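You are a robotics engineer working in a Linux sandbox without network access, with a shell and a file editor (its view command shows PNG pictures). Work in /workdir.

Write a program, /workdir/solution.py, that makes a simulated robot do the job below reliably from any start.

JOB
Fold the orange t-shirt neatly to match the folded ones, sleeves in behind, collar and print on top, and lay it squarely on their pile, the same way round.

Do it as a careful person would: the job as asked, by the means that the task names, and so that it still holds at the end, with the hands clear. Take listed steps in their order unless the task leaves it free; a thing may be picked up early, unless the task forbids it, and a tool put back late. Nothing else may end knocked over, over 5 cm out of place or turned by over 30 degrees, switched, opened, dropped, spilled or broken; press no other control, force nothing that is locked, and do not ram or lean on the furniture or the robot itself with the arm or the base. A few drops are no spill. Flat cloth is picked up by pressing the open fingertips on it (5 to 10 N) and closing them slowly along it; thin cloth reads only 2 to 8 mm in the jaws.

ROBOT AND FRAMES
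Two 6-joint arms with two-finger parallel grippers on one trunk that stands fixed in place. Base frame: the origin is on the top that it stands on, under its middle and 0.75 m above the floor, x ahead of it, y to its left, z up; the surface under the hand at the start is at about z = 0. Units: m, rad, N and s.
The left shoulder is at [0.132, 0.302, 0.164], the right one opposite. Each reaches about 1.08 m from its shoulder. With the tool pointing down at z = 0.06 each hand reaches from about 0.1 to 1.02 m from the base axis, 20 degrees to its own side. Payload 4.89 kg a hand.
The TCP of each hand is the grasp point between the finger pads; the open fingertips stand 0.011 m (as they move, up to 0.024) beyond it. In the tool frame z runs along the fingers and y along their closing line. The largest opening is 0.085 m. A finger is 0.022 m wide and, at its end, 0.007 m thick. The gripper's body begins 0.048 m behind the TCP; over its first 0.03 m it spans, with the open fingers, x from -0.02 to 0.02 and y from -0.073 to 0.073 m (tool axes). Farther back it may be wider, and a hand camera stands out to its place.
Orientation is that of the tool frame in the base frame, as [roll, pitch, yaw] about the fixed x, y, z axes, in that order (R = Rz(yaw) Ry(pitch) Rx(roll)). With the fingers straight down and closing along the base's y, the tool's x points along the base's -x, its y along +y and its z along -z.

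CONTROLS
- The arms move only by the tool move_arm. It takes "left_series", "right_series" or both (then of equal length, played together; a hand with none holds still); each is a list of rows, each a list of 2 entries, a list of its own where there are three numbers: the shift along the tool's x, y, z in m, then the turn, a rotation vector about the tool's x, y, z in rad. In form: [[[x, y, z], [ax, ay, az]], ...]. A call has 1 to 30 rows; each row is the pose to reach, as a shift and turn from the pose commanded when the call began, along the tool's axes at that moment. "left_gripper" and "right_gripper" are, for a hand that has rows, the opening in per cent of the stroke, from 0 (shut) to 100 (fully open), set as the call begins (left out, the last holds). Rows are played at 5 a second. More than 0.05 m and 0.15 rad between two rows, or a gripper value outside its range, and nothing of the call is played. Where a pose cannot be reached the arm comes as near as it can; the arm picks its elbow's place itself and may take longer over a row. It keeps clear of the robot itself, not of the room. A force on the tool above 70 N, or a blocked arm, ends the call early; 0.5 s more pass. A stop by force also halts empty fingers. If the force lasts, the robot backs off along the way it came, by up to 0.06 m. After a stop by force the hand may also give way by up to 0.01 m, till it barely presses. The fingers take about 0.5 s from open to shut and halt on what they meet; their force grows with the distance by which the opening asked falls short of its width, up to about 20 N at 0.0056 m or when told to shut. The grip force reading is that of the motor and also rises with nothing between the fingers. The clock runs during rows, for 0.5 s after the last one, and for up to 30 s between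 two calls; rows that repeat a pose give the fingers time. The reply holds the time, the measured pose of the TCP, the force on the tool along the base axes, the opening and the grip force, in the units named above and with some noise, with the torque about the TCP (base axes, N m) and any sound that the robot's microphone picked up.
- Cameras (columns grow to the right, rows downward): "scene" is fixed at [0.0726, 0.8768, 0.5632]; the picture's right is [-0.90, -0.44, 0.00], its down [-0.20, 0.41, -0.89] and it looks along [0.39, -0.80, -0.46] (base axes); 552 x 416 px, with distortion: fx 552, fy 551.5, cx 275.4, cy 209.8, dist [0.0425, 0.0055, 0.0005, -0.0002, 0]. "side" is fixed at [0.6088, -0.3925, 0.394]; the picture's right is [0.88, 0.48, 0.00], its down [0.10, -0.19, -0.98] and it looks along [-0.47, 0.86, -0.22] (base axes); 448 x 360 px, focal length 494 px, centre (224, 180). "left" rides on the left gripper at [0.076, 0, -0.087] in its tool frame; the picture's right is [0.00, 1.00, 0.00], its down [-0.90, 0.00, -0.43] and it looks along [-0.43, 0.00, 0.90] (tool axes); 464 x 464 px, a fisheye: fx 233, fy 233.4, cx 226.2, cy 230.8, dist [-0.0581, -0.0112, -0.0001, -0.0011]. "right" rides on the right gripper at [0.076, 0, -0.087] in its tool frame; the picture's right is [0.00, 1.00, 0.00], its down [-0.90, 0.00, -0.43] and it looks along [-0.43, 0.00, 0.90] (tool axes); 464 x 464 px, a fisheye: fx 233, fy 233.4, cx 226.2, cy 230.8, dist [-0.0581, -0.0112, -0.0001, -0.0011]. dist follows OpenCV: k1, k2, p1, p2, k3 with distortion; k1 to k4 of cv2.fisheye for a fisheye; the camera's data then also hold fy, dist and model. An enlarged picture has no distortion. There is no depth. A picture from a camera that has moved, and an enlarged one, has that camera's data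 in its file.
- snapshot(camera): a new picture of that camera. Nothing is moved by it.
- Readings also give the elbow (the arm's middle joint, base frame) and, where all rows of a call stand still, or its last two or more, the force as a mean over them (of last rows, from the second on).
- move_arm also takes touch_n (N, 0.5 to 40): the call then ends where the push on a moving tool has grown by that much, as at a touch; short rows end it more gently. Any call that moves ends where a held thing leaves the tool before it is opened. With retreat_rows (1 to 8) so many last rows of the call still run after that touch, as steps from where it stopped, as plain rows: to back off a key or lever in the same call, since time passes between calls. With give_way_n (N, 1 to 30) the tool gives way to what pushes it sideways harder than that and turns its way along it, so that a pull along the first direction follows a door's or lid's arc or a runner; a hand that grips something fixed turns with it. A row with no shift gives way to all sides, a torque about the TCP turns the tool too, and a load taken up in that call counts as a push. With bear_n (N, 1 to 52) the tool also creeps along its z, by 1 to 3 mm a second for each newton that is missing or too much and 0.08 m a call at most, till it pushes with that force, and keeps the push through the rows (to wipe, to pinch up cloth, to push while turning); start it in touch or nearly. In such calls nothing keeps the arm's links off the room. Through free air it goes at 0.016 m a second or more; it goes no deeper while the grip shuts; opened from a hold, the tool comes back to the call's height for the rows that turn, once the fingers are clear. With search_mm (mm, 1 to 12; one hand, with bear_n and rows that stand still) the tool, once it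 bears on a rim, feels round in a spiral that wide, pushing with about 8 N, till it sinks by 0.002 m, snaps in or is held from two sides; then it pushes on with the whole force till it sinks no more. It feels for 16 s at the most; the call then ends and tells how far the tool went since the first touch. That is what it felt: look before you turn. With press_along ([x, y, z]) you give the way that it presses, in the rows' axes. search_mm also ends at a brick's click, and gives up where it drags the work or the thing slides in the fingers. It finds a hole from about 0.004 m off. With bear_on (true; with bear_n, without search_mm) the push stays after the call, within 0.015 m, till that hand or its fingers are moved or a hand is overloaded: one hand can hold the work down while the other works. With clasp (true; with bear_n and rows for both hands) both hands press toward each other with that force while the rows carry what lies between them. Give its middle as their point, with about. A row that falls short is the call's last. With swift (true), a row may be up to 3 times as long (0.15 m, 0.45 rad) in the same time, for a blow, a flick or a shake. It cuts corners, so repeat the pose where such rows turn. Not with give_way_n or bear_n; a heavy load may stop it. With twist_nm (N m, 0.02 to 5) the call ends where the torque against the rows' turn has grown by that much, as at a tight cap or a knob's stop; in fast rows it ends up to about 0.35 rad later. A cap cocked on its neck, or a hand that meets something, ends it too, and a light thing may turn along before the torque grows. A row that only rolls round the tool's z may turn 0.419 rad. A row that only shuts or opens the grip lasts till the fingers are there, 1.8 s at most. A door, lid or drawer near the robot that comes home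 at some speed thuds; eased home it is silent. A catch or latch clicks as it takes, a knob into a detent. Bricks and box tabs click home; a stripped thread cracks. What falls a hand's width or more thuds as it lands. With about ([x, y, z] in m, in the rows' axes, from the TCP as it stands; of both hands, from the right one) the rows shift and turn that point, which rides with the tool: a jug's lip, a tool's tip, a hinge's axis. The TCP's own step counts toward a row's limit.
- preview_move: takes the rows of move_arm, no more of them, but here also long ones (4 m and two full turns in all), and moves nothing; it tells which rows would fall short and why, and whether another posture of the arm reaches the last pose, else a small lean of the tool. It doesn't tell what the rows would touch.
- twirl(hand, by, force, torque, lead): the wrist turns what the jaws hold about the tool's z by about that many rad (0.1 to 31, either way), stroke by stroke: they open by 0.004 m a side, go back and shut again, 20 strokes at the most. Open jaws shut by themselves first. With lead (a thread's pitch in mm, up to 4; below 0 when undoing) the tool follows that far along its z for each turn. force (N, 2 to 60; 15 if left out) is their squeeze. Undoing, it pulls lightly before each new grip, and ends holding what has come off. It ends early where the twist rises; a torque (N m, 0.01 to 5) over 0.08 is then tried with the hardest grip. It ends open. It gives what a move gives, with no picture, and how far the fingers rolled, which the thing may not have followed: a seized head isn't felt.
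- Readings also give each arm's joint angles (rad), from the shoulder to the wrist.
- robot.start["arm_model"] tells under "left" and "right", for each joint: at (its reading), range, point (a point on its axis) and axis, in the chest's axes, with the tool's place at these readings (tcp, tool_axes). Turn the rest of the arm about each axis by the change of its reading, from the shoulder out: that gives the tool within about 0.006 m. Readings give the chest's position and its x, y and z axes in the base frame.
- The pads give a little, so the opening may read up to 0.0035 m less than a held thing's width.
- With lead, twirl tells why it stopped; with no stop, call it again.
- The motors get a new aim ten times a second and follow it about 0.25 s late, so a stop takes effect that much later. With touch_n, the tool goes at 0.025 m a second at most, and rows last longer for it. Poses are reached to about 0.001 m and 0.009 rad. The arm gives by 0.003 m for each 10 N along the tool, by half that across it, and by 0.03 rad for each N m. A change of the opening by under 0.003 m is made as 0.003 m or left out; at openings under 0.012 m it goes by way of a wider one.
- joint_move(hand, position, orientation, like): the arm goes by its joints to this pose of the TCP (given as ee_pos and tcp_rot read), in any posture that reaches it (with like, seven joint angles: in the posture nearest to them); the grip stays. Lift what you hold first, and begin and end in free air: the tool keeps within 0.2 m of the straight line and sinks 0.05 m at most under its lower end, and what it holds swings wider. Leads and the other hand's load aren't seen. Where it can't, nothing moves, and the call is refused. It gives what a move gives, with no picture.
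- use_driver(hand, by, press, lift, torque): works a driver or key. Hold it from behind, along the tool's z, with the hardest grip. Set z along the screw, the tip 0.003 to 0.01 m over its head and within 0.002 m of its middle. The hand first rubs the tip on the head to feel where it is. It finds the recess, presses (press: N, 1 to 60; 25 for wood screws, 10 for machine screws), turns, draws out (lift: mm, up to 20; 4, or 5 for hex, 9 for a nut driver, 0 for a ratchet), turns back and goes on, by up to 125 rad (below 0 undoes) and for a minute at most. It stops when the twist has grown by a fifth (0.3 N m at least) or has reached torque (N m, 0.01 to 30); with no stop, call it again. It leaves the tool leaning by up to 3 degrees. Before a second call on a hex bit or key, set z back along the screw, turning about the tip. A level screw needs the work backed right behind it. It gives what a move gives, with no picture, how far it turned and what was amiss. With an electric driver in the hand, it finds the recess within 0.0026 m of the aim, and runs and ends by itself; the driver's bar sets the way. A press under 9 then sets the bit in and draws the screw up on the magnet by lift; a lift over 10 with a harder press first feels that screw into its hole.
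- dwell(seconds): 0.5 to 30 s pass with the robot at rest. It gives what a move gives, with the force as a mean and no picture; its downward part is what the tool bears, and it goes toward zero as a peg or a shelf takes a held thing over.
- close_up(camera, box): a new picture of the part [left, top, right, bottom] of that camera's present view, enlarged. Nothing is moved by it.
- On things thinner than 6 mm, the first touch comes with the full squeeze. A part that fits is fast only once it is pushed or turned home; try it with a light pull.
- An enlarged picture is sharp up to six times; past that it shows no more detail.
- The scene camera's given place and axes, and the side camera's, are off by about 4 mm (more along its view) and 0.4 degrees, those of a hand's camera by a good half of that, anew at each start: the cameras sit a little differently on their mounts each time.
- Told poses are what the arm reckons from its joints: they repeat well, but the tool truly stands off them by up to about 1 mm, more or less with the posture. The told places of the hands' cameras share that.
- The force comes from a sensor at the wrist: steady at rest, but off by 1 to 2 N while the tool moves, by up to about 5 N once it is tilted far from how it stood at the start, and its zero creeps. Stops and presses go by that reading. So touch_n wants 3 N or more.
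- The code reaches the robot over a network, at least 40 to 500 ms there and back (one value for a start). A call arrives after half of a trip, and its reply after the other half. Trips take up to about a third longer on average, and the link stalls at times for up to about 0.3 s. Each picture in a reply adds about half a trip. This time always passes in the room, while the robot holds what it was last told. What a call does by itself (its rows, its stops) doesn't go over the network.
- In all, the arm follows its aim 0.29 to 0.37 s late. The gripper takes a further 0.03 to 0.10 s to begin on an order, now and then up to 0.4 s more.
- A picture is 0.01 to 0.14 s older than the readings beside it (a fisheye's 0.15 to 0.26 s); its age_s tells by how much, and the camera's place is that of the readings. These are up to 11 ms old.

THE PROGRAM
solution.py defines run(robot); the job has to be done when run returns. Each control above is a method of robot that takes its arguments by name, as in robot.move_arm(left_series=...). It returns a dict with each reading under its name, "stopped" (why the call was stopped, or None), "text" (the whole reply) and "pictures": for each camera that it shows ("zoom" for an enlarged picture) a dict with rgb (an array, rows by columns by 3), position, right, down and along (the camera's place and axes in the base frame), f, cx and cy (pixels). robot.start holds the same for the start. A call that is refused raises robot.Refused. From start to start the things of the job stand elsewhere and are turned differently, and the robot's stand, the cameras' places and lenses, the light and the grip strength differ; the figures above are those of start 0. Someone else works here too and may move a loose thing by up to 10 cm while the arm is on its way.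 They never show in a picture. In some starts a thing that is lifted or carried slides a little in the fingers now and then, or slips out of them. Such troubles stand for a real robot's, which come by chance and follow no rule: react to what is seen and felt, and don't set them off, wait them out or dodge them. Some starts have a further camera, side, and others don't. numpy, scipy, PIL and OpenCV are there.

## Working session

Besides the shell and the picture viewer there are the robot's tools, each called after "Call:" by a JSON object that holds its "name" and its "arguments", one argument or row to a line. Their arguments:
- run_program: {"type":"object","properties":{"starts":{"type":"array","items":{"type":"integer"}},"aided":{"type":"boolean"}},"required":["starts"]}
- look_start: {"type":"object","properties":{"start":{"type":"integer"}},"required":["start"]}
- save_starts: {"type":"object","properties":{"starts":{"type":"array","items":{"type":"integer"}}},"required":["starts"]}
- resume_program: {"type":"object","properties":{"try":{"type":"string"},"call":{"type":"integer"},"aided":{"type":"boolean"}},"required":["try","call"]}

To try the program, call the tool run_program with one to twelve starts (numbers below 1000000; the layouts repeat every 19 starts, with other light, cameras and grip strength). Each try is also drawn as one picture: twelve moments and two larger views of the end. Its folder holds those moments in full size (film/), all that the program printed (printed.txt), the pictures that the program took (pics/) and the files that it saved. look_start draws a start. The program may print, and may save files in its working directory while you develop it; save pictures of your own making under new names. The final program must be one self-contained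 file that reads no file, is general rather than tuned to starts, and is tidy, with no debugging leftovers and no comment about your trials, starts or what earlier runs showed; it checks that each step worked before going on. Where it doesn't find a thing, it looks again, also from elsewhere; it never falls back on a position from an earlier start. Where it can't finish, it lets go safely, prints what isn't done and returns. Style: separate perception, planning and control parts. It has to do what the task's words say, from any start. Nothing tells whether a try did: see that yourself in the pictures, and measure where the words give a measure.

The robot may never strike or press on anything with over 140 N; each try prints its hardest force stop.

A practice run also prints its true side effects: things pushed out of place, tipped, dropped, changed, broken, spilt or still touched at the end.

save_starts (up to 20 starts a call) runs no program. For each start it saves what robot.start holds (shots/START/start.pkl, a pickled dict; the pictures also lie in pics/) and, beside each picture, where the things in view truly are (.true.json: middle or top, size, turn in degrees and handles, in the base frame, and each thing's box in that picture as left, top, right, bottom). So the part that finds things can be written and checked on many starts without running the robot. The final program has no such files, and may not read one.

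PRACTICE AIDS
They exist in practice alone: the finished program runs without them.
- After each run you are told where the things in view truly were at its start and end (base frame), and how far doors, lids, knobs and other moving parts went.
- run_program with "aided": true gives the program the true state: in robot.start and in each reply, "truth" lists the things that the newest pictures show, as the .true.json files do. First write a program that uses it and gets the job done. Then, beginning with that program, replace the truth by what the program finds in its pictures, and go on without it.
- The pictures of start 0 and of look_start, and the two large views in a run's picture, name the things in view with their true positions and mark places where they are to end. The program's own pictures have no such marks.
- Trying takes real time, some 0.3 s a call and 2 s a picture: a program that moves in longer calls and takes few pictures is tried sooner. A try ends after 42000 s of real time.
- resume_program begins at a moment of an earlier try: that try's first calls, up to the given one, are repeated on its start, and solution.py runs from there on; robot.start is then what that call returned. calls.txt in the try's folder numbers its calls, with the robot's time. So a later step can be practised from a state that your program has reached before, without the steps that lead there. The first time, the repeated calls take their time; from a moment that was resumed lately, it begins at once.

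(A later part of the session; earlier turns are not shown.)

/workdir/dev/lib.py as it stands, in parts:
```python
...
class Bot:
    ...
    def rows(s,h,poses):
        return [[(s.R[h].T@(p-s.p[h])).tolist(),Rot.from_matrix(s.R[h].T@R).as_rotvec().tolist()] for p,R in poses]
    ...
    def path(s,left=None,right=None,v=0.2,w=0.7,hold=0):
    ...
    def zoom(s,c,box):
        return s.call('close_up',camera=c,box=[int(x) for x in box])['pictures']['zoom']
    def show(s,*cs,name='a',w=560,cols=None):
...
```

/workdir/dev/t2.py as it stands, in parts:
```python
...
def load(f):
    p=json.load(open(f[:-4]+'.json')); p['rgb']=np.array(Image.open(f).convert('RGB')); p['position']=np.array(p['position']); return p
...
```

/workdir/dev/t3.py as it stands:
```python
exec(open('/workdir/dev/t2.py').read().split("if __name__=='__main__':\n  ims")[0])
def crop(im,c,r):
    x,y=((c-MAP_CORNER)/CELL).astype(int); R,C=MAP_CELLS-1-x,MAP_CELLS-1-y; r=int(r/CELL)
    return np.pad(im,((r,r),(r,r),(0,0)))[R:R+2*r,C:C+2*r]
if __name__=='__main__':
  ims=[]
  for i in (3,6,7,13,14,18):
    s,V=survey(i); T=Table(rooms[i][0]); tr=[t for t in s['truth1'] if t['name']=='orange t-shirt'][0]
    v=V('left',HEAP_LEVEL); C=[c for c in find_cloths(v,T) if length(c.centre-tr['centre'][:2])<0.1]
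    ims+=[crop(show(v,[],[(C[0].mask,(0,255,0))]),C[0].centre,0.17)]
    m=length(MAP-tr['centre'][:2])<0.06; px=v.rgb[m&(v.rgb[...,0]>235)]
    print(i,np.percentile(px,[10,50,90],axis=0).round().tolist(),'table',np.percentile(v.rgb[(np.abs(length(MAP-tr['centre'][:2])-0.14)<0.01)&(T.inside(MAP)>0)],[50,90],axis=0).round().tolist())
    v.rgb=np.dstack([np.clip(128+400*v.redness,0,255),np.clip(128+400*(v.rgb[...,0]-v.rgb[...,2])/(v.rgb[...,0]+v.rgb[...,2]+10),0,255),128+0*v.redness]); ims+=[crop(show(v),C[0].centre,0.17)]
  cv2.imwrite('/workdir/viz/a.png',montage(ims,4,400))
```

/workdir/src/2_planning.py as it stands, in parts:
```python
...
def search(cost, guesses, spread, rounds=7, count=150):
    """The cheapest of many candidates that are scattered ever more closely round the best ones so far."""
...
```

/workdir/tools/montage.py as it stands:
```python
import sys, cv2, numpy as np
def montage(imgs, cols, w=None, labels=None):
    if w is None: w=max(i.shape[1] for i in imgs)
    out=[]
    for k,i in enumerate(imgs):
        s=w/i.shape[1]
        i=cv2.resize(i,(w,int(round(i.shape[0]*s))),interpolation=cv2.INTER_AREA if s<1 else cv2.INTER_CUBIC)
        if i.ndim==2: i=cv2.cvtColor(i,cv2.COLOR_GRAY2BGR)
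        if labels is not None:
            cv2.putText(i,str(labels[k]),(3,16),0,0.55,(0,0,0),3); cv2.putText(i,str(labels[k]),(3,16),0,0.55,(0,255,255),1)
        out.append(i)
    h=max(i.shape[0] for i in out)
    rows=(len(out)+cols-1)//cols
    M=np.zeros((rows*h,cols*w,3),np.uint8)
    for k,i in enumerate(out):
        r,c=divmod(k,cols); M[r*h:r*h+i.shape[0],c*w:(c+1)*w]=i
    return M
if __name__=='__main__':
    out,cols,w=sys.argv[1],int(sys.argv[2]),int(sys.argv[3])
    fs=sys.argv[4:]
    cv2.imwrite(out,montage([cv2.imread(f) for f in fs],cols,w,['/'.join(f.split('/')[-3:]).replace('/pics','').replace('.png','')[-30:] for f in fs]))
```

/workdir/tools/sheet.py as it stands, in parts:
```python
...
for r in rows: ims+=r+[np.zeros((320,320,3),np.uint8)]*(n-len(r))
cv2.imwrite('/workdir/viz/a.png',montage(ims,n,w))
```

```bash
cd /workdir; ls runs/018_start58/film runs/018_start58/pics; grep -v "stops so far" runs/018_start58/log.txt | cut -c1-260 | head -150
```

```text
runs/018_start58/film:
00_0s.png
01_14s.png
02_37s.png
03_51s.png
04_66s.png
05_83s.png
06_95s.png
07_115s.png
08_129s.png
09_145s.png
10_174s.png
11_191s.png

runs/018_start58/pics:
000_left.json
000_left.png
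000_right.json
000_right.png
000_scene.json
000_scene.png
000_side.json
000_side.png
002_left.json
002_left.png
003_right.json
003_right.png
006_right.json
006_right.png
008_left.json
008_left.png
011_right.json
011_right.png
014_right.json
014_right.png
025_right.json
025_right.png
028_right.json
028_right.png
042_left.json
042_left.png
044_right.json
044_right.png
057_left.json
057_left.png
060_left.json
060_left.png
069_left.json
069_left.png
071_left.json
071_left.png
080_left.json
080_left.png
082_right.json
082_right.png
091_right.json
091_right.png
094_right.json
094_right.png
096_right.json
096_right.png
106_right.json
106_right.png
Mon Dec 28 09:16:31 2026
  #1 t=2.3 (5s) n=7 left_gripper=100.0 l [0.36, 0.361, 0.42] o=0.0853 F=[0.1, 0.2, 0.1] r [0.299, 0.04, 0.42] o=0.0853 F=[-0.1, -0.1, -0.9] 
  #4 t=6.1 (5s) n=8 right_gripper=100.0 r [0.1, -0.16, 0.46] o=0.0853 F=[0.3, 0.3, 0.0] 
TABLE ['45:0.497', '135:0.312', '-45:0.480w']
  view left [0.45, 0.1, 0.32, 0.01, 0.02, 0.0] cpu 0.1
  #6 t=10.2 (7s) n=9 left_gripper=58.8 l [0.454, 0.096, 0.321] o=0.0504 F=[0.2, 0.4, -0.1] r [0.1, -0.16, 0.42] o=0.0499 F=[0.0, -0.4, -0.2] 
FOUND v01 #7 c=[0.377, 0.101] area=0.024 span=0.212 unseen=0.00 white=4
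TRUTH c [0.376, 0.096, 0.034] own [[0.44, 0.049, 0.001], [0.378, 0.085, 0.001], [0.396, 0.204, 0.001], [0.378, 0.015, 0.001]] neck [0.32, 0.157, 0.01] open 0.18 top 0.113
PACKET None
  view right [-0.19, -0.05, 0.31, -0.0, -0.04, -0.06] cpu 0.1
  #8 t=14.4 (9s) n=11 left_gripper=58.8 l [0.455, 0.096, 0.42] o=0.0504 F=[-0.1, 0.0, -0.2] r [-0.194, -0.054, 0.31] o=0.0499 F=[0.1, -1.0, 0.5] 
FOUND v02 #9 c=[-0.263, -0.057] area=0.036 span=0.252 unseen=0.00 white=1678
TRUTH c [0.376, 0.096, 0.034] own [[0.44, 0.049, 0.001], [0.378, 0.085, 0.001], [0.396, 0.204, 0.001], [0.378, 0.015, 0.001]] neck [0.32, 0.157, 0.01] open 0.18 top 0.113
PILE {'centre': [-0.26, -0.06, 0.031]}
PILE {'centre': [-0.251, -0.061, 0.01]}
PACKET ([-0.264, -0.057], -25.9, [0.207, 0.173])
LANE [0.51, 0.107] -142
FIT () [0.296, 0.071] 18.8 misfit 0.271
STEP plan_draw_out after #9 t=14
CARRY cost 0.0 gap 0.095 cpu 0.1 r [0.376, 0.095] yaw -44 lean [0.0, 0.0]
  #10 t=22.0 (16s) n=21 left_gripper=100.0 l [0.6, 0.237, 0.421] o=0.0853 F=[-0.2, -0.5, -0.3] r [0.376, 0.095, 0.18] o=0.0853 F=[0.4, -0.3, -0.2] 
  #12 t=24.1 (15s) n=2 r [0.376, 0.096, 0.09] o=0.0853 F=[0.4, -0.1, 0.4] 
  #13 t=30.1 (241s) n=1 right_gripper=0.0 r [0.376, 0.095, 0.09] o=0.0065 F=[0.1, -0.5, 0.5] 
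  #14 t=37.2 (243s) n=30 r [0.376, 0.003, 0.232] o=0.0065 F=[-0.1, -0.2, -0.7] 
  #15 t=39.4 (83s) n=6 r [0.211, -0.127, 0.06] o=0.0065 F=[0.1, 0.0, 0.1] 
  #16 t=41.0 (68s) n=1 right_gripper=85.0 r [0.21, -0.127, 0.06] o=0.0728 F=[0.0, -0.1, -0.1] 
  #17 t=42.6 (28s) n=3 r [0.194, -0.139, 0.16] o=0.0728 F=[0.6, 0.1, -0.5] 
  view right [0.32, 0.05, 0.36, 2.23, -0.03, -0.02] cpu 0.1
  #18 t=45.6 (8s) n=9 left_gripper=58.8 l [0.6, 0.237, 0.421] o=0.0504 F=[-0.1, -0.1, -0.2] r [0.32, 0.054, 0.362] o=0.0499 F=[-0.2, -0.4, -0.3] 
FOUND v03 #19 c=[0.292, -0.058] area=0.045 span=0.313 unseen=0.00 white=1088
TRUTH c [0.283, -0.062, 0.021] own [[0.283, -0.037, 0.002], [0.285, -0.05, 0.014], [0.458, -0.065, 0.005], [0.274, 0.014, 0.001]] neck [0.366, -0.005, 0.025] open 0.29 top 0.06
FIT () [0.216, 0.005] -45.9 misfit 0.249
STEP plan_corner_lift after #19 t=46
CARRY cost 1.1 gap 0.032 cpu 1.5 r [0.442, -0.074] yaw 131 lean [0.0, 0.0] l [0.327, 0.061] yaw -49 lean [0.0, 0.0]
  #20 t=51.4 (13s) n=12 left_gripper=58.8 l [0.327, 0.061, 0.117] o=0.0504 F=[0.0, 0.1, 0.4] r [0.442, -0.075, 0.116] o=0.0499 F=[0.3, -0.4, 0.8] 
  #22 t=53.8 (48s) n=3 left_gripper=58.8 l [0.328, 0.061, 0.025] o=0.0507 F=[0.0, -0.3, 5.4] r [0.442, -0.074, 0.023] o=0.0499 F=[-0.1, -0.5, 2.3] 
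  #23 t=55.0 (59s) n=1 bear_n=6.0 r [0.442, -0.074, 0.023] o=0.0504 F=[-0.1, -0.7, 5.2] 
  #24 t=56.9 (84s) n=1 left_gripper=0.0 l [0.327, 0.06, 0.028] o=0.0029 F=[-1.4, -0.2, 7.7] r [0.442, -0.074, 0.026] o=0.0036 F=[-0.9, -0.5, 8.9] 
  #25 t=60.3 (133s) n=12 l [0.33, 0.143, 0.48] o=0.0029 F=[0.1, -0.1, -0.3] r [0.457, -0.021, 0.478] o=0.0036 F=[0.1, -0.4, -0.1] 
  #26 t=65.7 (188s) n=3 touch_n=3.0 l [0.269, 0.221, 0.48] o=0.0029 F=[1.6, -1.9, 0.0] r [0.518, -0.098, 0.478] o=0.0036 F=[-1.9, 2.1, -0.1] STOP stopped in row 3 (right hand): the force on the tool changed by as much as was asked; the commanded pose now l
  #27 t=71.0 (165s) n=21 l [0.149, -0.016, 0.061] o=0.0029 F=[-0.1, 0.3, 0.0] r [0.334, -0.252, 0.061] o=0.0036 F=[0.3, -0.5, 0.3] 
  #28 t=72.4 (43s) n=1 left_gripper=50.0 l [0.149, -0.016, 0.06] o=0.0429 F=[0.1, 0.4, 0.5] r [0.334, -0.252, 0.061] o=0.0429 F=[0.2, -0.9, 0.5] 
  #29 t=74.1 (13s) n=3 l [0.141, -0.034, 0.161] o=0.0429 F=[-0.1, 0.1, -0.1] r [0.317, -0.264, 0.16] o=0.0429 F=[0.5, -0.1, -0.1] 
  view left [0.41, -0.06, 0.36, -0.9, -0.0, 0.0] cpu 0.1
  #30 t=77.2 (6s) n=10 left_gripper=58.8 l [0.408, -0.057, 0.364] o=0.0499 F=[-0.2, 0.1, 0.0] r [0.294, -0.301, 0.42] o=0.0497 F=[0.0, -0.2, -1.0] 
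FOUND v04 #31 c=[0.306, 0.004] area=0.099 span=0.501 unseen=0.00 white=117
TRUTH c [0.288, -0.025, 0.009] own [[0.349, 0.225, 0.002], [0.502, -0.042, 0.002], [0.37, -0.253, 0.008], [0.19, 0.043, 0.018]] neck [0.262, -0.026, 0.006] open 0.65 top 0.064
FIT () [0.218, 0.145] -56.8 misfit 0.103
STEP plan_hem_lift after #31 t=77
CARRY cost 0.2 gap 0.029 cpu 0.4 r [0.484, -0.029] yaw 30 lean [0.0, 0.0] l [0.35, 0.206] yaw 30 lean [0.0, 0.0]
  #32 t=82.2 (10s) n=14 left_gripper=47.1 l [0.351, 0.207, 0.116] o=0.0400 F=[0.3, 0.4, 0.5] r [0.485, -0.03, 0.116] o=0.0395 F=[0.7, -0.9, 0.3] 
  #34 t=84.4 (17s) n=3 left_gripper=47.1 l [0.35, 0.206, 0.025] o=0.0400 F=[-0.5, 0.3, 2.0] r [0.485, -0.03, 0.025] o=0.0400 F=[-1.3, -0.8, 3.4] 
  #35 t=85.7 (37s) n=1 bear_n=6.0 l [0.35, 0.206, 0.025] o=0.0400 F=[-0.6, 0.5, 5.2] 
  #36 t=87.7 (58s) n=1 left_gripper=0.0 l [0.351, 0.206, 0.027] o=0.0044 F=[0.8, -3.0, 3.1] r [0.484, -0.029, 0.027] o=0.0036 F=[-1.1, 2.5, 3.0] 
  #37 t=94.8 (149s) n=30 l [0.293, 0.11, 0.186] o=0.0044 F=[1.9, -2.8, 0.4] r [0.461, -0.105, 0.186] o=0.0036 F=[-1.6, 2.2, -0.2] 
  #38 t=97.1 (43s) n=6 l [0.42, 0.208, 0.031] o=0.0044 F=[2.0, -2.9, 0.4] r [0.587, -0.006, 0.032] o=0.0036 F=[-2.3, 2.7, 0.0] 
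  #39 t=98.5 (22s) n=1 left_gripper=40.0 l [0.419, 0.21, 0.03] o=0.0343 F=[0.0, -0.3, 0.0] r [0.588, -0.006, 0.032] o=0.0335 F=[-0.1, -0.1, -0.1] 
  #40 t=100.1 (12s) n=3 l [0.434, 0.222, 0.131] o=0.0343 F=[0.1, 0.1, -0.6] r [0.604, 0.006, 0.132] o=0.0335 F=[0.0, -0.1, -0.4] 
  view left [0.42, 0.05, 0.37, 0.68, 0.04, 0.07] cpu 0.1
  #41 t=103.6 (6s) n=12 left_gripper=58.8 l [0.419, 0.055, 0.371] o=0.0504 F=[0.4, 0.8, -0.2] r [0.394, -0.229, 0.42] o=0.0507 F=[0.2, -0.2, -0.5] 
FOUND v05 #42 c=[0.346, -0.026] area=0.143 span=0.521 unseen=0.00 white=28
TRUTH c [0.34, -0.03, 0.004] own [[0.428, 0.218, 0.002], [0.601, -0.008, 0.002], [0.384, -0.201, 0.001], [0.104, 0.07, 0.004]] neck [0.183, -0.146, 0.004] open 0.92 top 0.031
FIT () [0.521, 0.101] -142.6 misfit 0.009
STEP plan_side_fold after #42 t=104
CARRY cost 0.0 gap 0.035 cpu 0.2 l [0.596, -0.019] yaw 37 lean [0.0, 0.0] r [0.401, -0.225] yaw 37 lean [0.0, 0.0]
  #43 t=107.5 (6s) n=9 left_gripper=41.2 l [0.596, -0.018, 0.115] o=0.0351 F=[0.5, -0.1, 0.2] r [0.401, -0.226, 0.116] o=0.0343 F=[-0.3, -0.8, -0.1] 
  #45 t=109.8 (14s) n=3 left_gripper=41.2 l [0.596, -0.019, 0.026] o=0.0356 F=[-0.3, -0.4, 4.3] r [0.402, -0.226, 0.028] o=0.0348 F=[-1.6, -1.4, 8.6] 
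  #46 t=111.7 (50s) n=1 left_gripper=0.0 l [0.596, -0.019, 0.027] o=0.0031 F=[-0.9, 1.2, 5.0] r [0.402, -0.225, 0.029] o=0.0036 F=[-1.2, 1.3, 6.0] 
  #47 t=114.9 (78s) n=10 l [0.532, 0.065, 0.035] o=0.0031 F=[1.0, -0.2, 0.5] r [0.282, -0.069, 0.036] o=0.0036 F=[-0.2, -0.2, 0.8] 
  #48 t=116.5 (33s) n=1 left_gripper=35.0 l [0.532, 0.065, 0.035] o=0.0304 F=[1.1, -0.2, -0.4] r [0.282, -0.069, 0.036] o=0.0291 F=[-0.1, -0.1, 0.6] 
  #49 t=118.1 (19s) n=3 l [0.52, 0.081, 0.135] o=0.0304 F=[0.3, 0.0, -0.7] r [0.27, -0.053, 0.136] o=0.0296 F=[0.1, -0.4, -0.5] 
  view left [0.41, 0.02, 0.35, 0.66, 0.02, -0.01] cpu 0.1
  #50 t=121.2 (11s) n=10 left_gripper=58.8 l [0.413, 0.021, 0.353] o=0.0504 F=[0.1, 0.3, -0.1] r [0.181, -0.089, 0.42] o=0.0504 F=[0.5, -0.4, -0.4] 
FOUND v06 #51 c=[0.328, 0.002] area=0.110 span=0.484 unseen=0.00 white=6
TRUTH c [0.33, -0.012, 0.006] own [[0.446, 0.215, 0.008], [0.542, 0.068, 0.021], [0.304, -0.103, 0.03], [0.116, 0.084, 0.005]] neck [0.19, -0.148, 0.003] open 0.72 top 0.038
FIT (1,) [0.532, 0.095] -144.3 misfit 0.006
STEP plan_side_fold after #51 t=121
CARRY cost 0.5 gap 0.018 cpu 0.3 l [0.447, 0.196] yaw 36 lean [0.0, 0.0] r [0.126, 0.085] yaw 36 lean [0.16, 0.12]
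  #52 t=125.1 (6s) n=9 left_gripper=41.2 l [0.446, 0.196, 0.114] o=0.0351 F=[0.1, -0.3, 0.4] r [0.127, 0.085, 0.115] o=0.0356 F=[0.1, -0.8, 0.0] 
  #54 t=127.4 (13s) n=3 left_gripper=41.2 l [0.447, 0.196, 0.025] o=0.0356 F=[-0.9, 0.0, 6.0] r [0.127, 0.085, 0.027] o=0.0356 F=[-0.4, -0.9, 3.5] 
  #55 t=128.6 (26s) n=1 left_gripper=0.0 l [0.447, 0.196, 0.027] o=0.0044 F=[0.0, -1.3, 3.5] r [0.127, 0.085, 0.028] o=0.0023 F=[1.1, -0.5, 1.0] 
  #56 t=131.6 (69s) n=10 l [0.497, 0.125, 0.035] o=0.0036 F=[-1.3, -0.8, 1.3] r [0.29, -0.142, 0.037] o=0.0023 F=[-0.1, -0.8, 0.1] 
  #57 t=133.1 (31s) n=1 left_gripper=35.0 l [0.497, 0.125, 0.035] o=0.0296 F=[-1.4, -0.4, 1.2] r [0.29, -0.143, 0.037] o=0.0299 F=[-0.4, -0.3, 0.1] 
  #58 t=134.7 (23s) n=3 l [0.509, 0.109, 0.135] o=0.0296 F=[-0.8, -0.4, -0.2] r [0.302, -0.159, 0.136] o=0.0304 F=[0.6, -1.0, -0.3] 
  view left [0.42, 0.04, 0.36, 0.64, 0.04, -0.0] cpu 0.1
  #59 t=137.6 (4s) n=9 left_gripper=58.8 l [0.416, 0.039, 0.354] o=0.0504 F=[-0.2, 0.2, -0.4] r [0.278, -0.196, 0.42] o=0.0504 F=[-0.2, 0.1, -0.4] 
FOUND v07 #60 c=[0.357, -0.027] area=0.073 span=0.463 unseen=0.00 white=133
TRUTH c [0.347, -0.032, 0.008] own [[0.499, 0.136, 0.016], [0.536, 0.079, 0.021], [0.302, -0.105, 0.02], [0.284, -0.136, 0.019]] neck [0.189, -0.146, 0.003] open 0.48 top 0.039
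FIT (1, -1) [0.527, 0.105] -142.4 misfit 0.009
STEP plan_half_fold after #60 t=138
CARRY cost 0.4 gap 0.025 cpu 0.5 r [0.24, -0.205] yaw 128 lean [0.0, 0.0] l [0.146, -0.101] yaw -52 lean [0.06, -0.08]
  #61 t=142.7 (8s) n=14 left_gripper=47.1 l [0.146, -0.101, 0.115] o=0.0403 F=[0.0, 0.1, 0.5] r [0.24, -0.205, 0.116] o=0.0403 F=[0.1, -0.7, 0.3] 
  #63 t=145.0 (11s) n=3 left_gripper=47.1 l [0.147, -0.101, 0.026] o=0.0408 F=[-1.9, 1.3, 7.8] r [0.241, -0.205, 0.026] o=0.0408 F=[-1.0, 0.3, 6.5] 
  #64 t=146.9 (34s) n=1 left_gripper=0.0 l [0.147, -0.101, 0.028] o=0.0023 F=[1.0, 0.5, 6.6] r [0.242, -0.204, 0.028] o=0.0016 F=[1.3, 1.3, 7.1] 
  #65 t=151.5 (86s) n=18 l [0.483, 0.159, 0.044] o=0.0021 F=[0.0, 1.3, 0.3] r [0.56, 0.042, 0.045] o=0.0016 F=[0.6, 0.5, 0.2] 
  #66 t=152.9 (23s) n=1 left_gripper=40.0 l [0.483, 0.159, 0.044] o=0.0341 F=[0.0, 1.4, 0.2] r [0.56, 0.042, 0.046] o=0.0343 F=[1.2, 0.6, 0.2] 
  #67 t=154.7 (23s) n=3 l [0.498, 0.171, 0.144] o=0.0341 F=[0.0, 0.7, -0.6] r [0.576, 0.053, 0.146] o=0.0343 F=[0.6, -0.4, -0.8] 
  view right [0.4, 0.1, 0.29, 2.23, -0.05, 0.01] cpu 0.1
  #68 t=157.8 (5s) n=10 left_gripper=58.8 l [0.633, 0.234, 0.419] o=0.0499 F=[-0.1, 0.0, -0.1] r [0.402, 0.095, 0.292] o=0.0504 F=[0.1, -0.4, -0.5] 
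FOUND v08 #69 c=[0.438, 0.045] area=0.036 span=0.258 unseen=0.00 white=1625
TRUTH c [0.428, 0.035, 0.016] own [[0.485, 0.13, 0.017], [0.523, 0.074, 0.012], [0.406, -0.048, 0.012], [0.414, -0.015, 0.009]] neck [0.519, 0.111, 0.008] open 0.25 top 0.041
PACKET ([0.439, 0.046], 36.6, [0.21, 0.17])
  view right [-0.34, -0.07, 0.3, 3.26, -0.03, -0.11] cpu 0.1
  #70 t=164.1 (10s) n=21 left_gripper=58.8 l [0.633, 0.234, 0.418] o=0.0499 F=[0.4, -0.2, -0.2] r [-0.338, -0.069, 0.303] o=0.0504 F=[0.0, -0.5, -0.5] 
FOUND v09 #71 c=[-0.265, -0.057] area=0.036 span=0.251 unseen=0.00 white=1699
TRUTH c [0.428, 0.035, 0.016] own [[0.485, 0.13, 0.017], [0.523, 0.074, 0.012], [0.406, -0.048, 0.012], [0.414, -0.015, 0.009]] neck [0.519, 0.111, 0.008] open 0.25 top 0.041
PILE {'centre': [-0.26, -0.06, 0.031]}
PILE {'centre': [-0.251, -0.061, 0.01]}
PACKET ([-0.266, -0.057], -26.0, [0.206, 0.173])
STEP plan_tow after #71 t=164
CARRY cost 1.1 gap 0.023 cpu 0.2 r [0.361, -0.012] yaw 127 lean [0.0, 0.0]
  #72 t=170.1 (10s) n=19 left_gripper=58.8 l [0.633, 0.234, 0.419] o=0.0499 F=[0.1, 0.3, 0.3] r [0.362, -0.012, 0.116] o=0.0504 F=[0.2, -0.4, 0.0] 
  #74 t=172.4 (18s) n=3 right_gripper=58.8 r [0.364, -0.011, 0.028] o=0.0525 F=[2.7, 0.6, 13.1] 
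  #75 t=174.3 (54s) n=1 right_gripper=0.0 r [0.364, -0.01, 0.031] o=0.0081 F=[0.4, 0.4, 18.4] 
  #76 t=181.3 (195s) n=30 r [-0.156, -0.115, 0.11] o=0.0068 F=[0.2, -0.2, -0.5] 
  #77 t=183.8 (94s) n=7 r [-0.341, -0.02, 0.086] o=0.0068 F=[0.8, -0.6, 0.1] 
  #78 t=185.2 (54s) n=1 right_gripper=50.0 r [-0.341, -0.02, 0.086] o=0.0429 F=[-0.1, 0.0, 0.1] 
  #79 t=186.8 (39s) n=3 r [-0.358, -0.011, 0.185] o=0.0432 F=[-0.5, -0.5, -0.2] 
  view right [-0.2, -0.05, 0.32, 0.28, -0.07, -0.02] cpu 0.1
  #80 t=190.6 (8s) n=12 left_gripper=58.8 l [0.634, 0.234, 0.418] o=0.0499 F=[-0.3, -0.3, 0.1] r [-0.199, -0.045, 0.319] o=0.0499 F=[-0.4, -0.6, -0.3] 
FOUND v10 #81 c=[-0.265, -0.054] area=0.036 span=0.256 unseen=0.00 white=1335
TRUTH c [-0.277, -0.051, 0.055] own [[-0.159, -0.057, 0.055], [-0.19, -0.117, 0.059], [-0.358, -0.071, 0.051], [-0.321, -0.063, 0.05]] neck [-0.178, -0.096, 0.048] open 0.25 top 0.081
PILE {'centre': [-0.269, -0.055, 0.031]}
PILE {'centre': [-0.252, -0.061, 0.01]}
PACKET ([-0.265, -0.054], -26.2, [0.209, 0.169])
```

View /workdir/runs/018_start58/film.png

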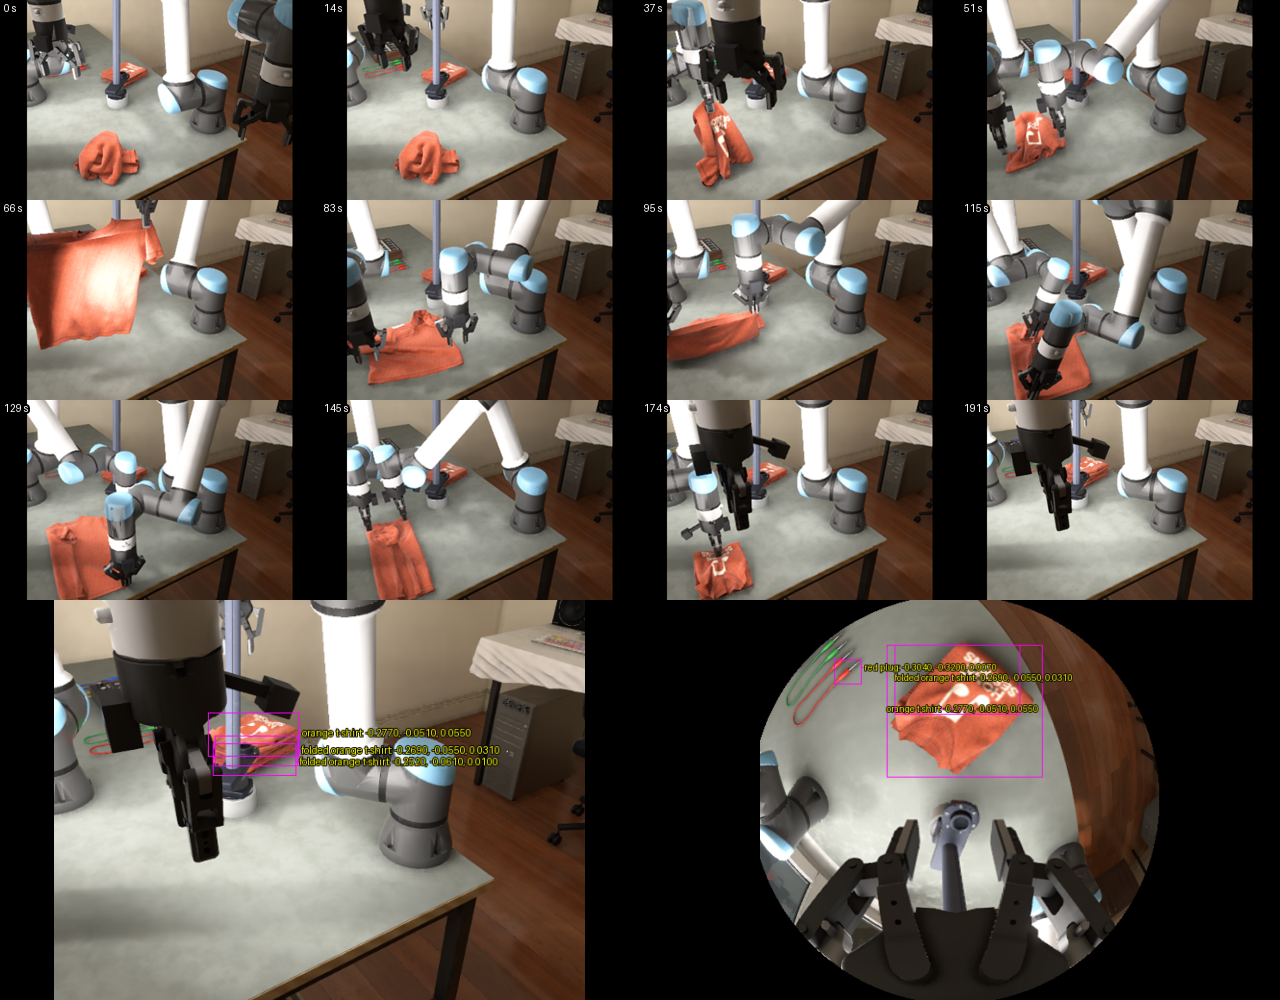

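```bash
cd /workdir; cat > tools/top.py <<'EOF'
# top.py out cols px  dir:vNN...   high resolution top-down crops of the pictures behind the FOUND lines
import sys,re,json,glob,cv2,numpy as np
sys.path.insert(0,'/workdir/tools')
from montage import montage
def top(png,c,half,z,n=420,ang=0.0):
    j=json.load(open(png[:-4]+'.json')); j=j.get('camera',j) if isinstance(j.get('camera',None),dict) else j
    im=cv2.imread(png); u=np.linspace(half,-half,n); A,B=np.meshgrid(u,u,indexing='ij')
    X=c[0]+A*np.cos(ang)-B*np.sin(ang); Y=c[1]+A*np.sin(ang)+B*np.cos(ang)
    P=np.dstack([X,Y,np.full_like(X,z)])-np.array(j['position'])
    x,y,zz=P@np.array(j['right']),P@np.array(j['down']),P@np.array(j['along'])
    r=np.hypot(x,y)+1e-9; a=np.arctan2(r,zz); s=a*np.polyval([*j['dist'][::-1],1.0],a**2)/r
    out=cv2.remap(im,(j['cx']+j['f']*s*x).astype(np.float32),(j['cy']+j['fy']*s*y).astype(np.float32),cv2.INTER_CUBIC)
    return out
def founds(d):
    calls=[l for l in open(d+'/log.txt')]
    res=[]
    pics=sorted(p for p in glob.glob(d+'/pics/*.png') if not p.split('/')[-1].startswith('000'))
    for i,l in enumerate(calls):
        m=re.match(r'FOUND v(\d+) #(\d+) c=\[(.*?), (.*?)\] area=(\S+) span=(\S+)',l)
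        if m:
            pm=[x for x in calls[i+1:i+2] if x.startswith('PIC')]
            res.append(dict(v=int(m[1]),call=int(m[2]),c=(float(m[3]),float(m[4])),span=float(m[6])))
    return res,pics
if __name__=='__main__':
    print(open(glob.glob(sys.argv[1]+'/pics/0[1-9]*.json')[0]).read()); print(open(sys.argv[1]+'/calls.txt').read()[:1500])
EOF
python tools/top.py runs/018_start58
```

```text
{"position": [0.3206, 0.148, 0.2666], "right": [0.6956, 0.7184, 0.0021], "down": [0.6465, -0.6274, 0.4341], "along": [0.3132, -0.3006, -0.9008], "f": 233.0, "cx": 226.2, "cy": 230.8, "fy": 233.4, "dist": [-0.0581, -0.0112, -0.0001, -0.0011], "model": "fisheye", "age_s": 0.232}
1 2.3 s move_arm
2 2.7 s snapshot
3 3.3 s snapshot
4 6.1 s move_arm
5 6.5 s snapshot
6 10.2 s move_arm
7 10.6 s snapshot
8 14.4 s move_arm
9 14.8 s snapshot
10 22.0 s move_arm
11 22.4 s snapshot
12 24.1 s move_arm
13 30.1 s move_arm
14 37.2 s move_arm
15 39.4 s move_arm
16 41.0 s move_arm
17 42.6 s move_arm
18 45.6 s move_arm
19 45.9 s snapshot
20 51.4 s move_arm
21 51.8 s snapshot
22 53.8 s move_arm
23 55.0 s move_arm
24 56.9 s move_arm
25 60.3 s move_arm
26 65.7 s move_arm
27 71.0 s move_arm
28 72.4 s move_arm
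29 74.1 s move_arm
30 77.2 s move_arm
31 77.5 s snapshot
32 82.2 s move_arm
33 82.5 s snapshot
34 84.4 s move_arm
35 85.7 s move_arm
36 87.7 s move_arm
37 94.8 s move_arm
38 97.1 s move_arm
39 98.5 s move_arm
40 100.1 s move_arm
41 103.6 s move_arm
42 104.0 s snapshot
43 107.5 s move_arm
44 107.9 s snapshot
45 109.8 s move_arm
46 111.7 s move_arm
47 114.9 s move_arm
48 116.5 s move_arm
49 118.1 s move_arm
50 121.2 s move_arm
51 121.6 s snapshot
52 125.1 s move_arm
53 125.5 s snapshot
54 127.4 s move_arm
55 128.6 s move_arm
56 131.6 s move_arm
57 133.1 s move_arm
58 134.7 s move_arm
59 137.6 s move_arm
60 138.0 s snapshot
61 142.7 s move_arm
62 143.1 s snapshot
63 145.0 s move_arm
64 146.9 s move_arm
65 151.5 s move_arm
66 152.9 s move_arm
67 154.7 s move_arm
68 157.8 s move_arm
69 158.2 s snapshot
70 164.1 s move_arm
71 164.4 s snapshot
72 170.1 s move_arm
73 170.5 s snapshot
74 172.4 s move_arm
75 174.3 s move_arm
76 181.3 s move_arm
77 183.8 s move_arm
78 185.2 s mo
```

```bash
cd /workdir; cat > tools/top.py <<'EOF'
# top.py px first last dirs... : high resolution top-down crops of the pictures behind the FOUND lines -> viz/a.png
import sys,re,json,glob,cv2,numpy as np
sys.path.insert(0,'/workdir/tools')
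from montage import montage
def top(png,c,half,z,n=420,ang=0.0):
    j=json.load(open(png[:-4]+'.json'))
    im=cv2.imread(png); u=np.linspace(half,-half,n); A,B=np.meshgrid(u,u,indexing='ij')
    X=c[0]+A*np.cos(ang)-B*np.sin(ang); Y=c[1]+A*np.sin(ang)+B*np.cos(ang)
    P=np.dstack([X,Y,np.full_like(X,z)])-np.array(j['position'])
    x,y,zz=P@np.array(j['right']),P@np.array(j['down']),P@np.array(j['along'])
    r=np.hypot(x,y)+1e-9; a=np.arctan2(r,zz); s=a*np.polyval([*j.get('dist',[0,0,0,0])[::-1],1.0],a**2)/r
    if j.get('model')!='fisheye': s=1/zz
    return cv2.remap(im,(j['cx']+j['f']*s*x).astype(np.float32),(j['cy']+j.get('fy',j['f'])*s*y).astype(np.float32),cv2.INTER_CUBIC)
def founds(d):
    L=list(open(d+'/log.txt')); res=[]
    pics=sorted(p for p in glob.glob(d+'/pics/*.png') if not p.split('/')[-1].startswith('000'))
    snaps=[int(l.split()[0]) for l in open(d+'/calls.txt') if 'snapshot' in l or 'close_up' in l]
    off=0
    m=re.search(r'RESUMED (\d+)',''.join(L))
    if m: off=int(m[1])
    snaps=snaps[len(snaps)-len(pics):]
    for i,l in enumerate(L):
        m=re.match(r'FOUND v(\d+) #(\d+) c=\[(.*?), (.*?)\] area=(\S+) span=(\S+)',l)
        if m and int(m[2])+off in snaps:
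            ang=0.0; z=0.005
            for x in L[i+1:i+6]:
                if x.startswith('FOUND'): break
                f=re.match(r'FIT .*\] (\S+) misfit (\S+)',x)
                if f and float(f[2])<0.04: ang=np.radians(float(f[1]))
                f=re.match(r'PACKET \(\[.*?\], (\S+),',x)
                if f: ang=np.radians(float(f[1]))
                f=re.match(r'TRUTH c \[.*?, .*?, (.*?)\]',x)
                if f: z=float(f[1])
            res.append(dict(v=int(m[1]),png=pics[snaps.index(int(m[2])+off)],c=(float(m[3]),float(m[4])),span=float(m[6]),ang=ang,z=z,call=int(m[2])+off))
    return res
if __name__=='__main__':
    w,a,b=map(int,sys.argv[1:4]); rows=[]
    for d in sys.argv[4:]:
        F=founds(d); F=F[a:b] if b else F[a:]; row=[]
        for f in F:
            im=top(f['png'],f['c'],max(0.16,f['span']/2+0.02),f['z'],w,f['ang'])
            cv2.putText(im,'%s v%d #%d'%(d.split('start')[-1],f['v'],f['call']),(3,14),0,0.5,(0,255,255),1); row.append(im)
        rows.append(row)
    n=max(map(len,rows)); ims=[]
    for r in rows: ims+=r+[np.zeros((w,w,3),np.uint8)]*(n-len(r))
    cv2.imwrite('/workdir/viz/a.png',montage(ims,n,w))
EOF
python tools/top.py 330 -6 0 runs/018_start58 runs/018_start57 runs/018_start63 runs/018_start65
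```

```text
(no output)
```

View /workdir/viz/a.png

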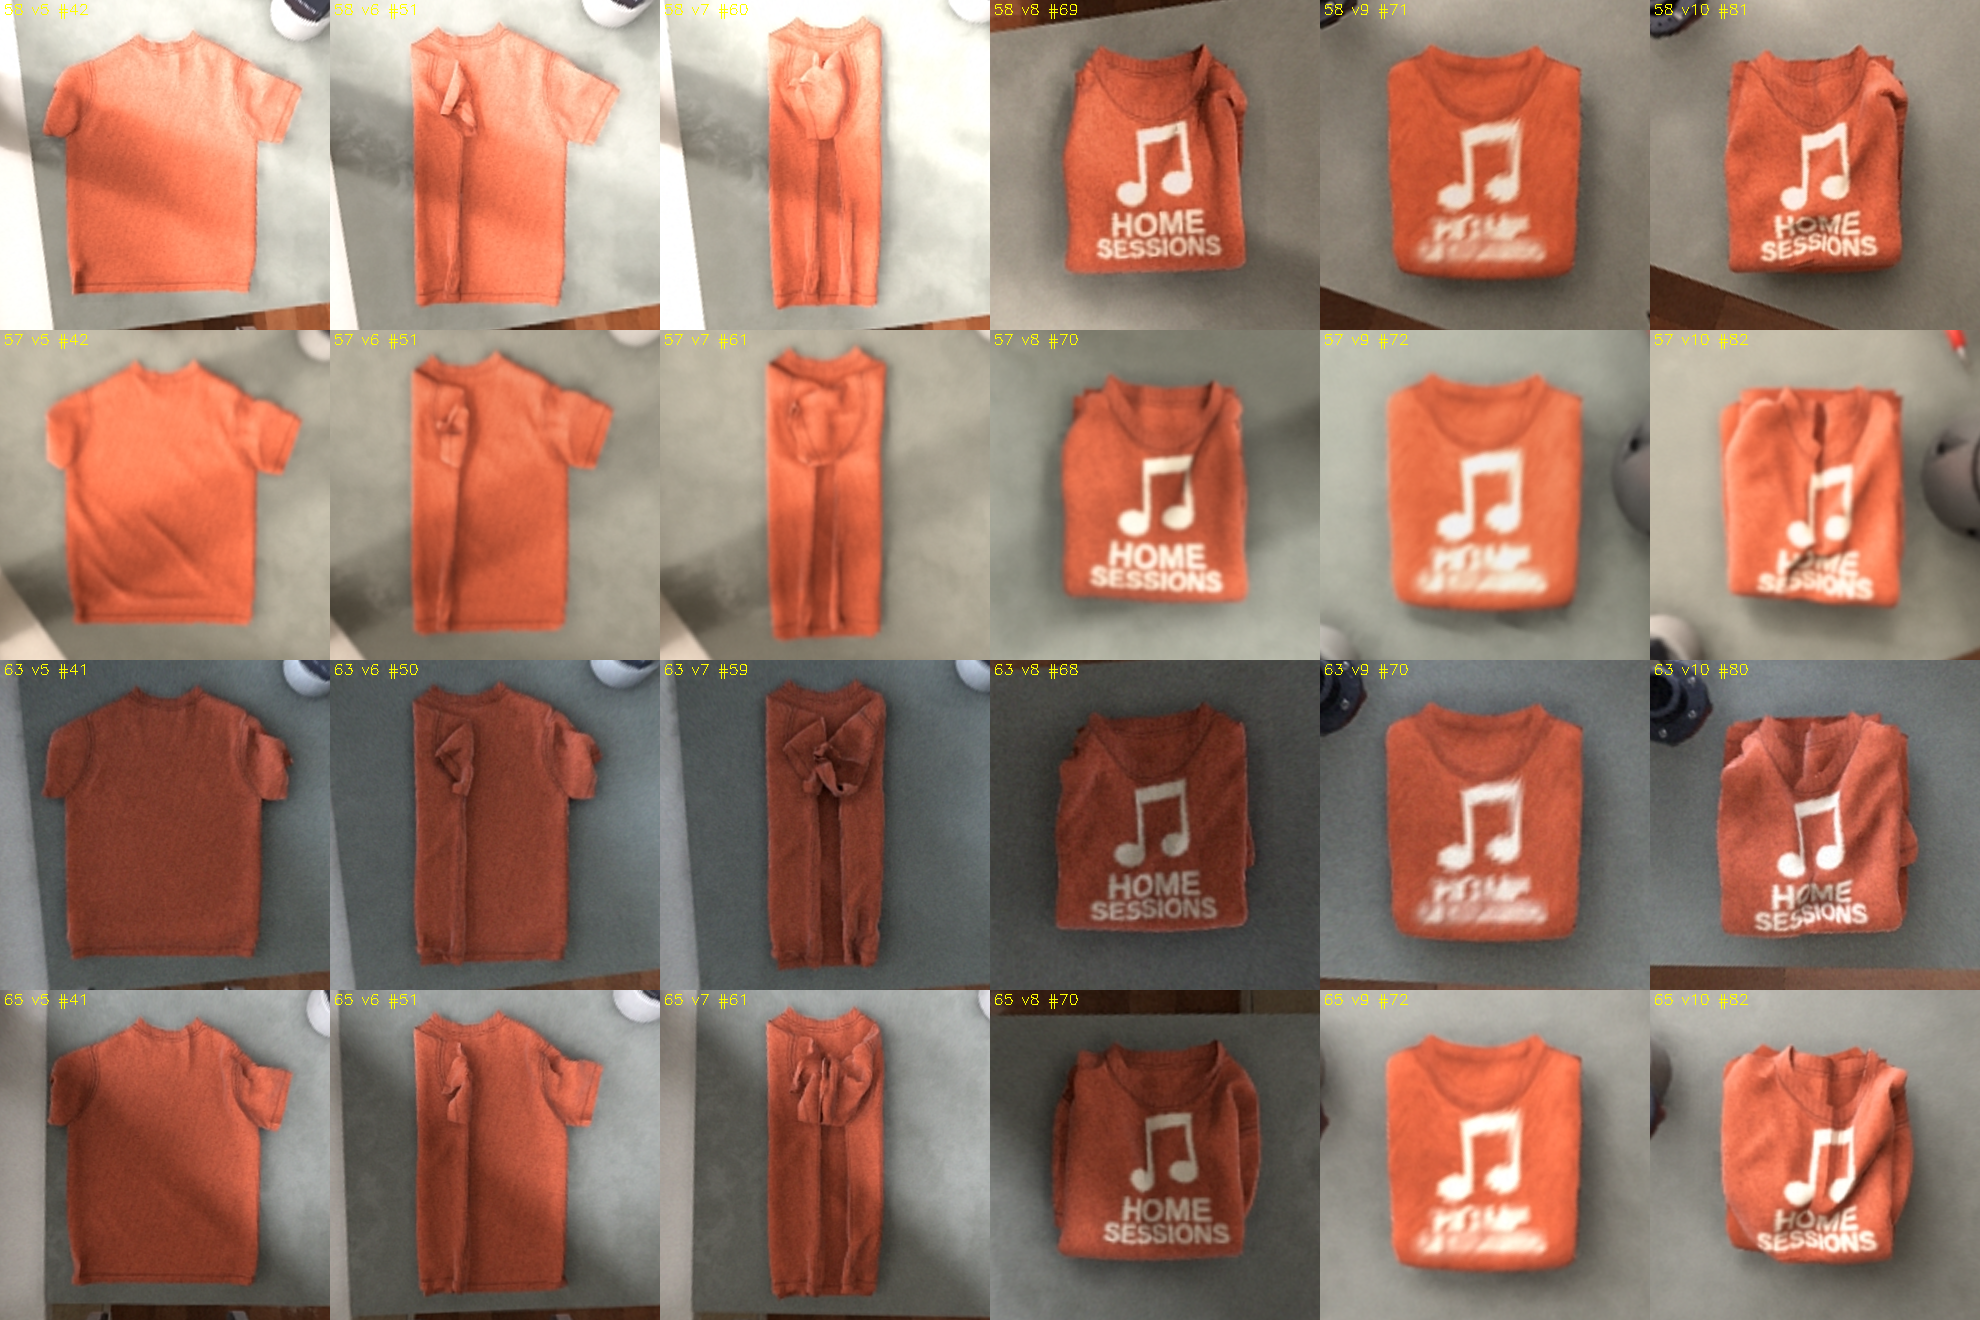

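```bash
cd /workdir; cat dev/t5.py; cat dev/t7.py; cat dev/lib.py | head -30; grep -l "left the tool" runs/01[5-8]*/log.txt runs/01[5-8]*/printed.txt 2>/dev/null; grep -h "left the tool" runs/01[5-8]*/log.txt | cut -c1-250 | head -20
```

```text
exec(open('/workdir/dev/t3.py').read().split("if __name__=='__main__':\n  ims")[0])
exec(open('/workdir/src/2_planning.py').read())
def room_of(i):
    e,o,a,sz,cl,hc=rooms[i]; return Room(Table(e),Packet(Frame(o,a),sz),distance_from(cl))
if __name__=='__main__':
  ims=[]
  for i in range(19):
    room=room_of(i); t=time.time(); lane=plan_lane(room); t1=time.time()
    pk=Packet(Frame(lane.to_base((0.105,0)),lane.angle+np.pi),np.array([0.225,0.18])); P,A=tow_course(pk,room); t2=time.time()
    s,V=survey(i); v=V('right',0); b=V('back',0); v.rgb[~v.seen]=b.rgb[~v.seen]; v.seen|=b.seen
    body=np.concatenate([np.linspace((0,y),(-0.22,y),8) for y in(-0.09,0.09)])
    sl=np.array([(t,s*0.215) for t in(0.27,0.3,0.34,0.38) for s in(-1,1)])
    ims.append(show(v,[(lane.to_base(shirt_outline(())),(255,255,0)),(lane.to_base(sl),(255,255,0)),(P,(0,0,255))]+[(p+turned(body,a),(0,255,255)) for p,a in zip(P[::5],A[::5])],[(room.table.inside(MAP)>0,(0,255,0)),(room.free(MAP)<0,(255,0,255))])[40:640,60:640])
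    print(i,lane.origin.round(3),round(np.degrees(lane.angle)),'len %.2f'%length(np.diff(P,axis=0)).sum(),'free %.3f'%room.free(P).min(),'%.1f %.1f'%(t1-t,t2-t1))
  cv2.imwrite('/workdir/viz/a.png',montage(ims,5,360))
exec(open('/workdir/dev/t6.py').read().split("if __name__=='__main__':\n  for i in map")[0])
LEAST_GAP=-1
def why(c,table):
    B={h:arm_balls(h,p) for h,p in c.paths.items()}; out=[]
    for h,(b,sl) in B.items():
        arm=b[:,ARM_BALLS]; R=BALL_RADII[ARM_BALLS]
        for n,g in (('post',post_gap(arm)-R),('win',table.window_gap(arm)-R),('slack',sl[:,None]),('own',ball_gap(b,WRIST_BALLS,b,NEAR_BALLS)[:,None]-0.018)):
            k,j=np.unravel_index(g.argmin(),g.shape)
            if g.min()<0.022: out.append('%s %s %.3f k%d/%d b%d'%(h[0],n,g.min(),k,len(g),j+7))
    if len(B)==2:
        d=length(B['left'][0][:,:,None]-B['right'][0][:,None])-BALL_RADII[:,None]-BALL_RADII
        if d.min()<0.022: out.append('apart %.3f k%d b%d b%d'%(d.min(),*np.unravel_index(d.argmin(),d.shape)))
    return out
if __name__=='__main__':
  for i in map(int,sys.argv[2:]):
    room=room_of(i); lane=plan_lane(room); print(i,lane.origin.round(3),round(np.degrees(lane.angle))); poses={'left':np.array([0.36,0.36,0.42,0,0,0]),'right':np.array([0.3,0.04,0.42,0,0,0])}
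    for name,m in moves(i,room,lane):
        if name in sys.argv[1].split(','):
            c=plan_carry(m,poses,room.table); print('  ',name,''.join(h[0] for h in c.paths),'%.1f'%c.cost,[round(np.degrees(wrap(p[1,3]-lane.angle))) for p in c.paths.values()],why(c,room.table))
import numpy as np, cv2, time, sys, os, json
from scipy.spatial.transform import Rotation as Rot, Slerp
sys.path.insert(0,'/workdir/tools')
from cam import *
from montage import montage
DOWN=np.diag([-1.,1,-1])
def Rz(a): return Rot.from_euler('z',a,degrees=True).as_matrix()
def Ry(a): return Rot.from_euler('y',a,degrees=True).as_matrix()
def Rx(a): return Rot.from_euler('x',a,degrees=True).as_matrix()
def down(yaw=0,pitch=0,roll=0):
    "yaw: heading of the camera's forward tilt; pitch>0 tips the fingers toward that heading"
    return Rz(yaw)@Ry(-pitch)@Rx(roll)@DOWN
def ang(A,B): return np.linalg.norm(Rot.from_matrix(A.T@B).as_rotvec())
class Bot:
    def __init__(s,robot):
        s.r=robot; s.last=robot.start; s.p={}; s.R={}; s.n=0; s.sync(); s.truth=robot.start.get('truth')
    def meas(s,h): return np.array(s.last[h+'_ee_pos']),Rot.from_euler('xyz',s.last[h+'_tcp_rot']).as_matrix()
    def sync(s,hs=('left','right')):
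        for h in hs: s.p[h],s.R[h]=s.meas(h)
    def call(s,name,**k):
        t=time.time(); r=getattr(s.r,name)(**k); s.n+=1
        if 'left_ee_pos' in r: s.last=r
        if r.get('truth') is not None: s.truth=r['truth']
        s.dt=time.time()-t
        return r
    def shirt(s):
        for t in s.truth or []:
            if t['name']=='orange t-shirt': return t
    def rows(s,h,poses):
        return [[(s.R[h].T@(p-s.p[h])).tolist(),Rot.from_matrix(s.R[h].T@R).as_rotvec().tolist()] for p,R in poses]
runs/018_start62/log.txt
  #24 t=53.4 (260s) n=3 touch_n=3.0 l [0.29, 0.252, 0.48] o=0.0061 F=[0.5, -0.4, -0.6] r [0.606, 0.014, 0.48] o=0.0000 F=[-1.3, 0.3, 0.2] STOP stopped in row 3 (right hand): the held thing left the tool; the commanded pose is now the measured one
```

```bash
cd /workdir; export OMP_NUM_THREADS=1 OPENBLAS_NUM_THREADS=1; time python dev/t5.py 2>&1 | tail -20
```

```text
0 [0.52  0.221] -127 len 1.04 free 0.061 1.3 0.2
1 [0.509 0.108] -142 len 0.85 free 0.104 1.2 0.1
2 [0.513 0.105] -142 len 0.82 free 0.087 1.1 0.1
3 [0.489 0.163] -135 len 0.97 free 0.089 1.2 0.1
4 [0.491 0.163] -135 len 0.98 free 0.092 1.2 0.1
5 [0.514 0.234] -127 len 1.08 free 0.069 1.1 0.1
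6 [0.508 0.104] -142 len 0.91 free 0.091 1.1 0.1
7 [0.47  0.104] -142 len 0.77 free 0.098 1.2 0.1
8 [0.521 0.121] -136 len 0.96 free 0.084 1.2 0.1
9 [0.51  0.115] -141 len 0.83 free 0.093 1.1 0.1
10 [0.523 0.119] -136 len 0.89 free 0.090 1.2 0.1
11 [0.514 0.109] -142 len 0.91 free 0.090 1.3 0.1
12 [0.331 0.326] -52 len 0.93 free 0.057 1.1 0.1
13 [0.27  0.253] -53 len 1.07 free 0.086 1.1 0.2
14 [0.506 0.106] -142 len 0.87 free 0.093 1.2 0.1
15 [0.487 0.163] -135 len 0.98 free 0.082 1.1 0.1
16 [0.271 0.247] -53 len 0.84 free 0.141 1.2 0.1
17 [0.467 0.106] -142 len 0.82 free 0.105 1.1 0.1
18 [0.51 0.11] -142 len 0.85 free 0.093 1.3 0.1
real	0m30.103s
user	0m26.370s
sys	0m3.728s
```

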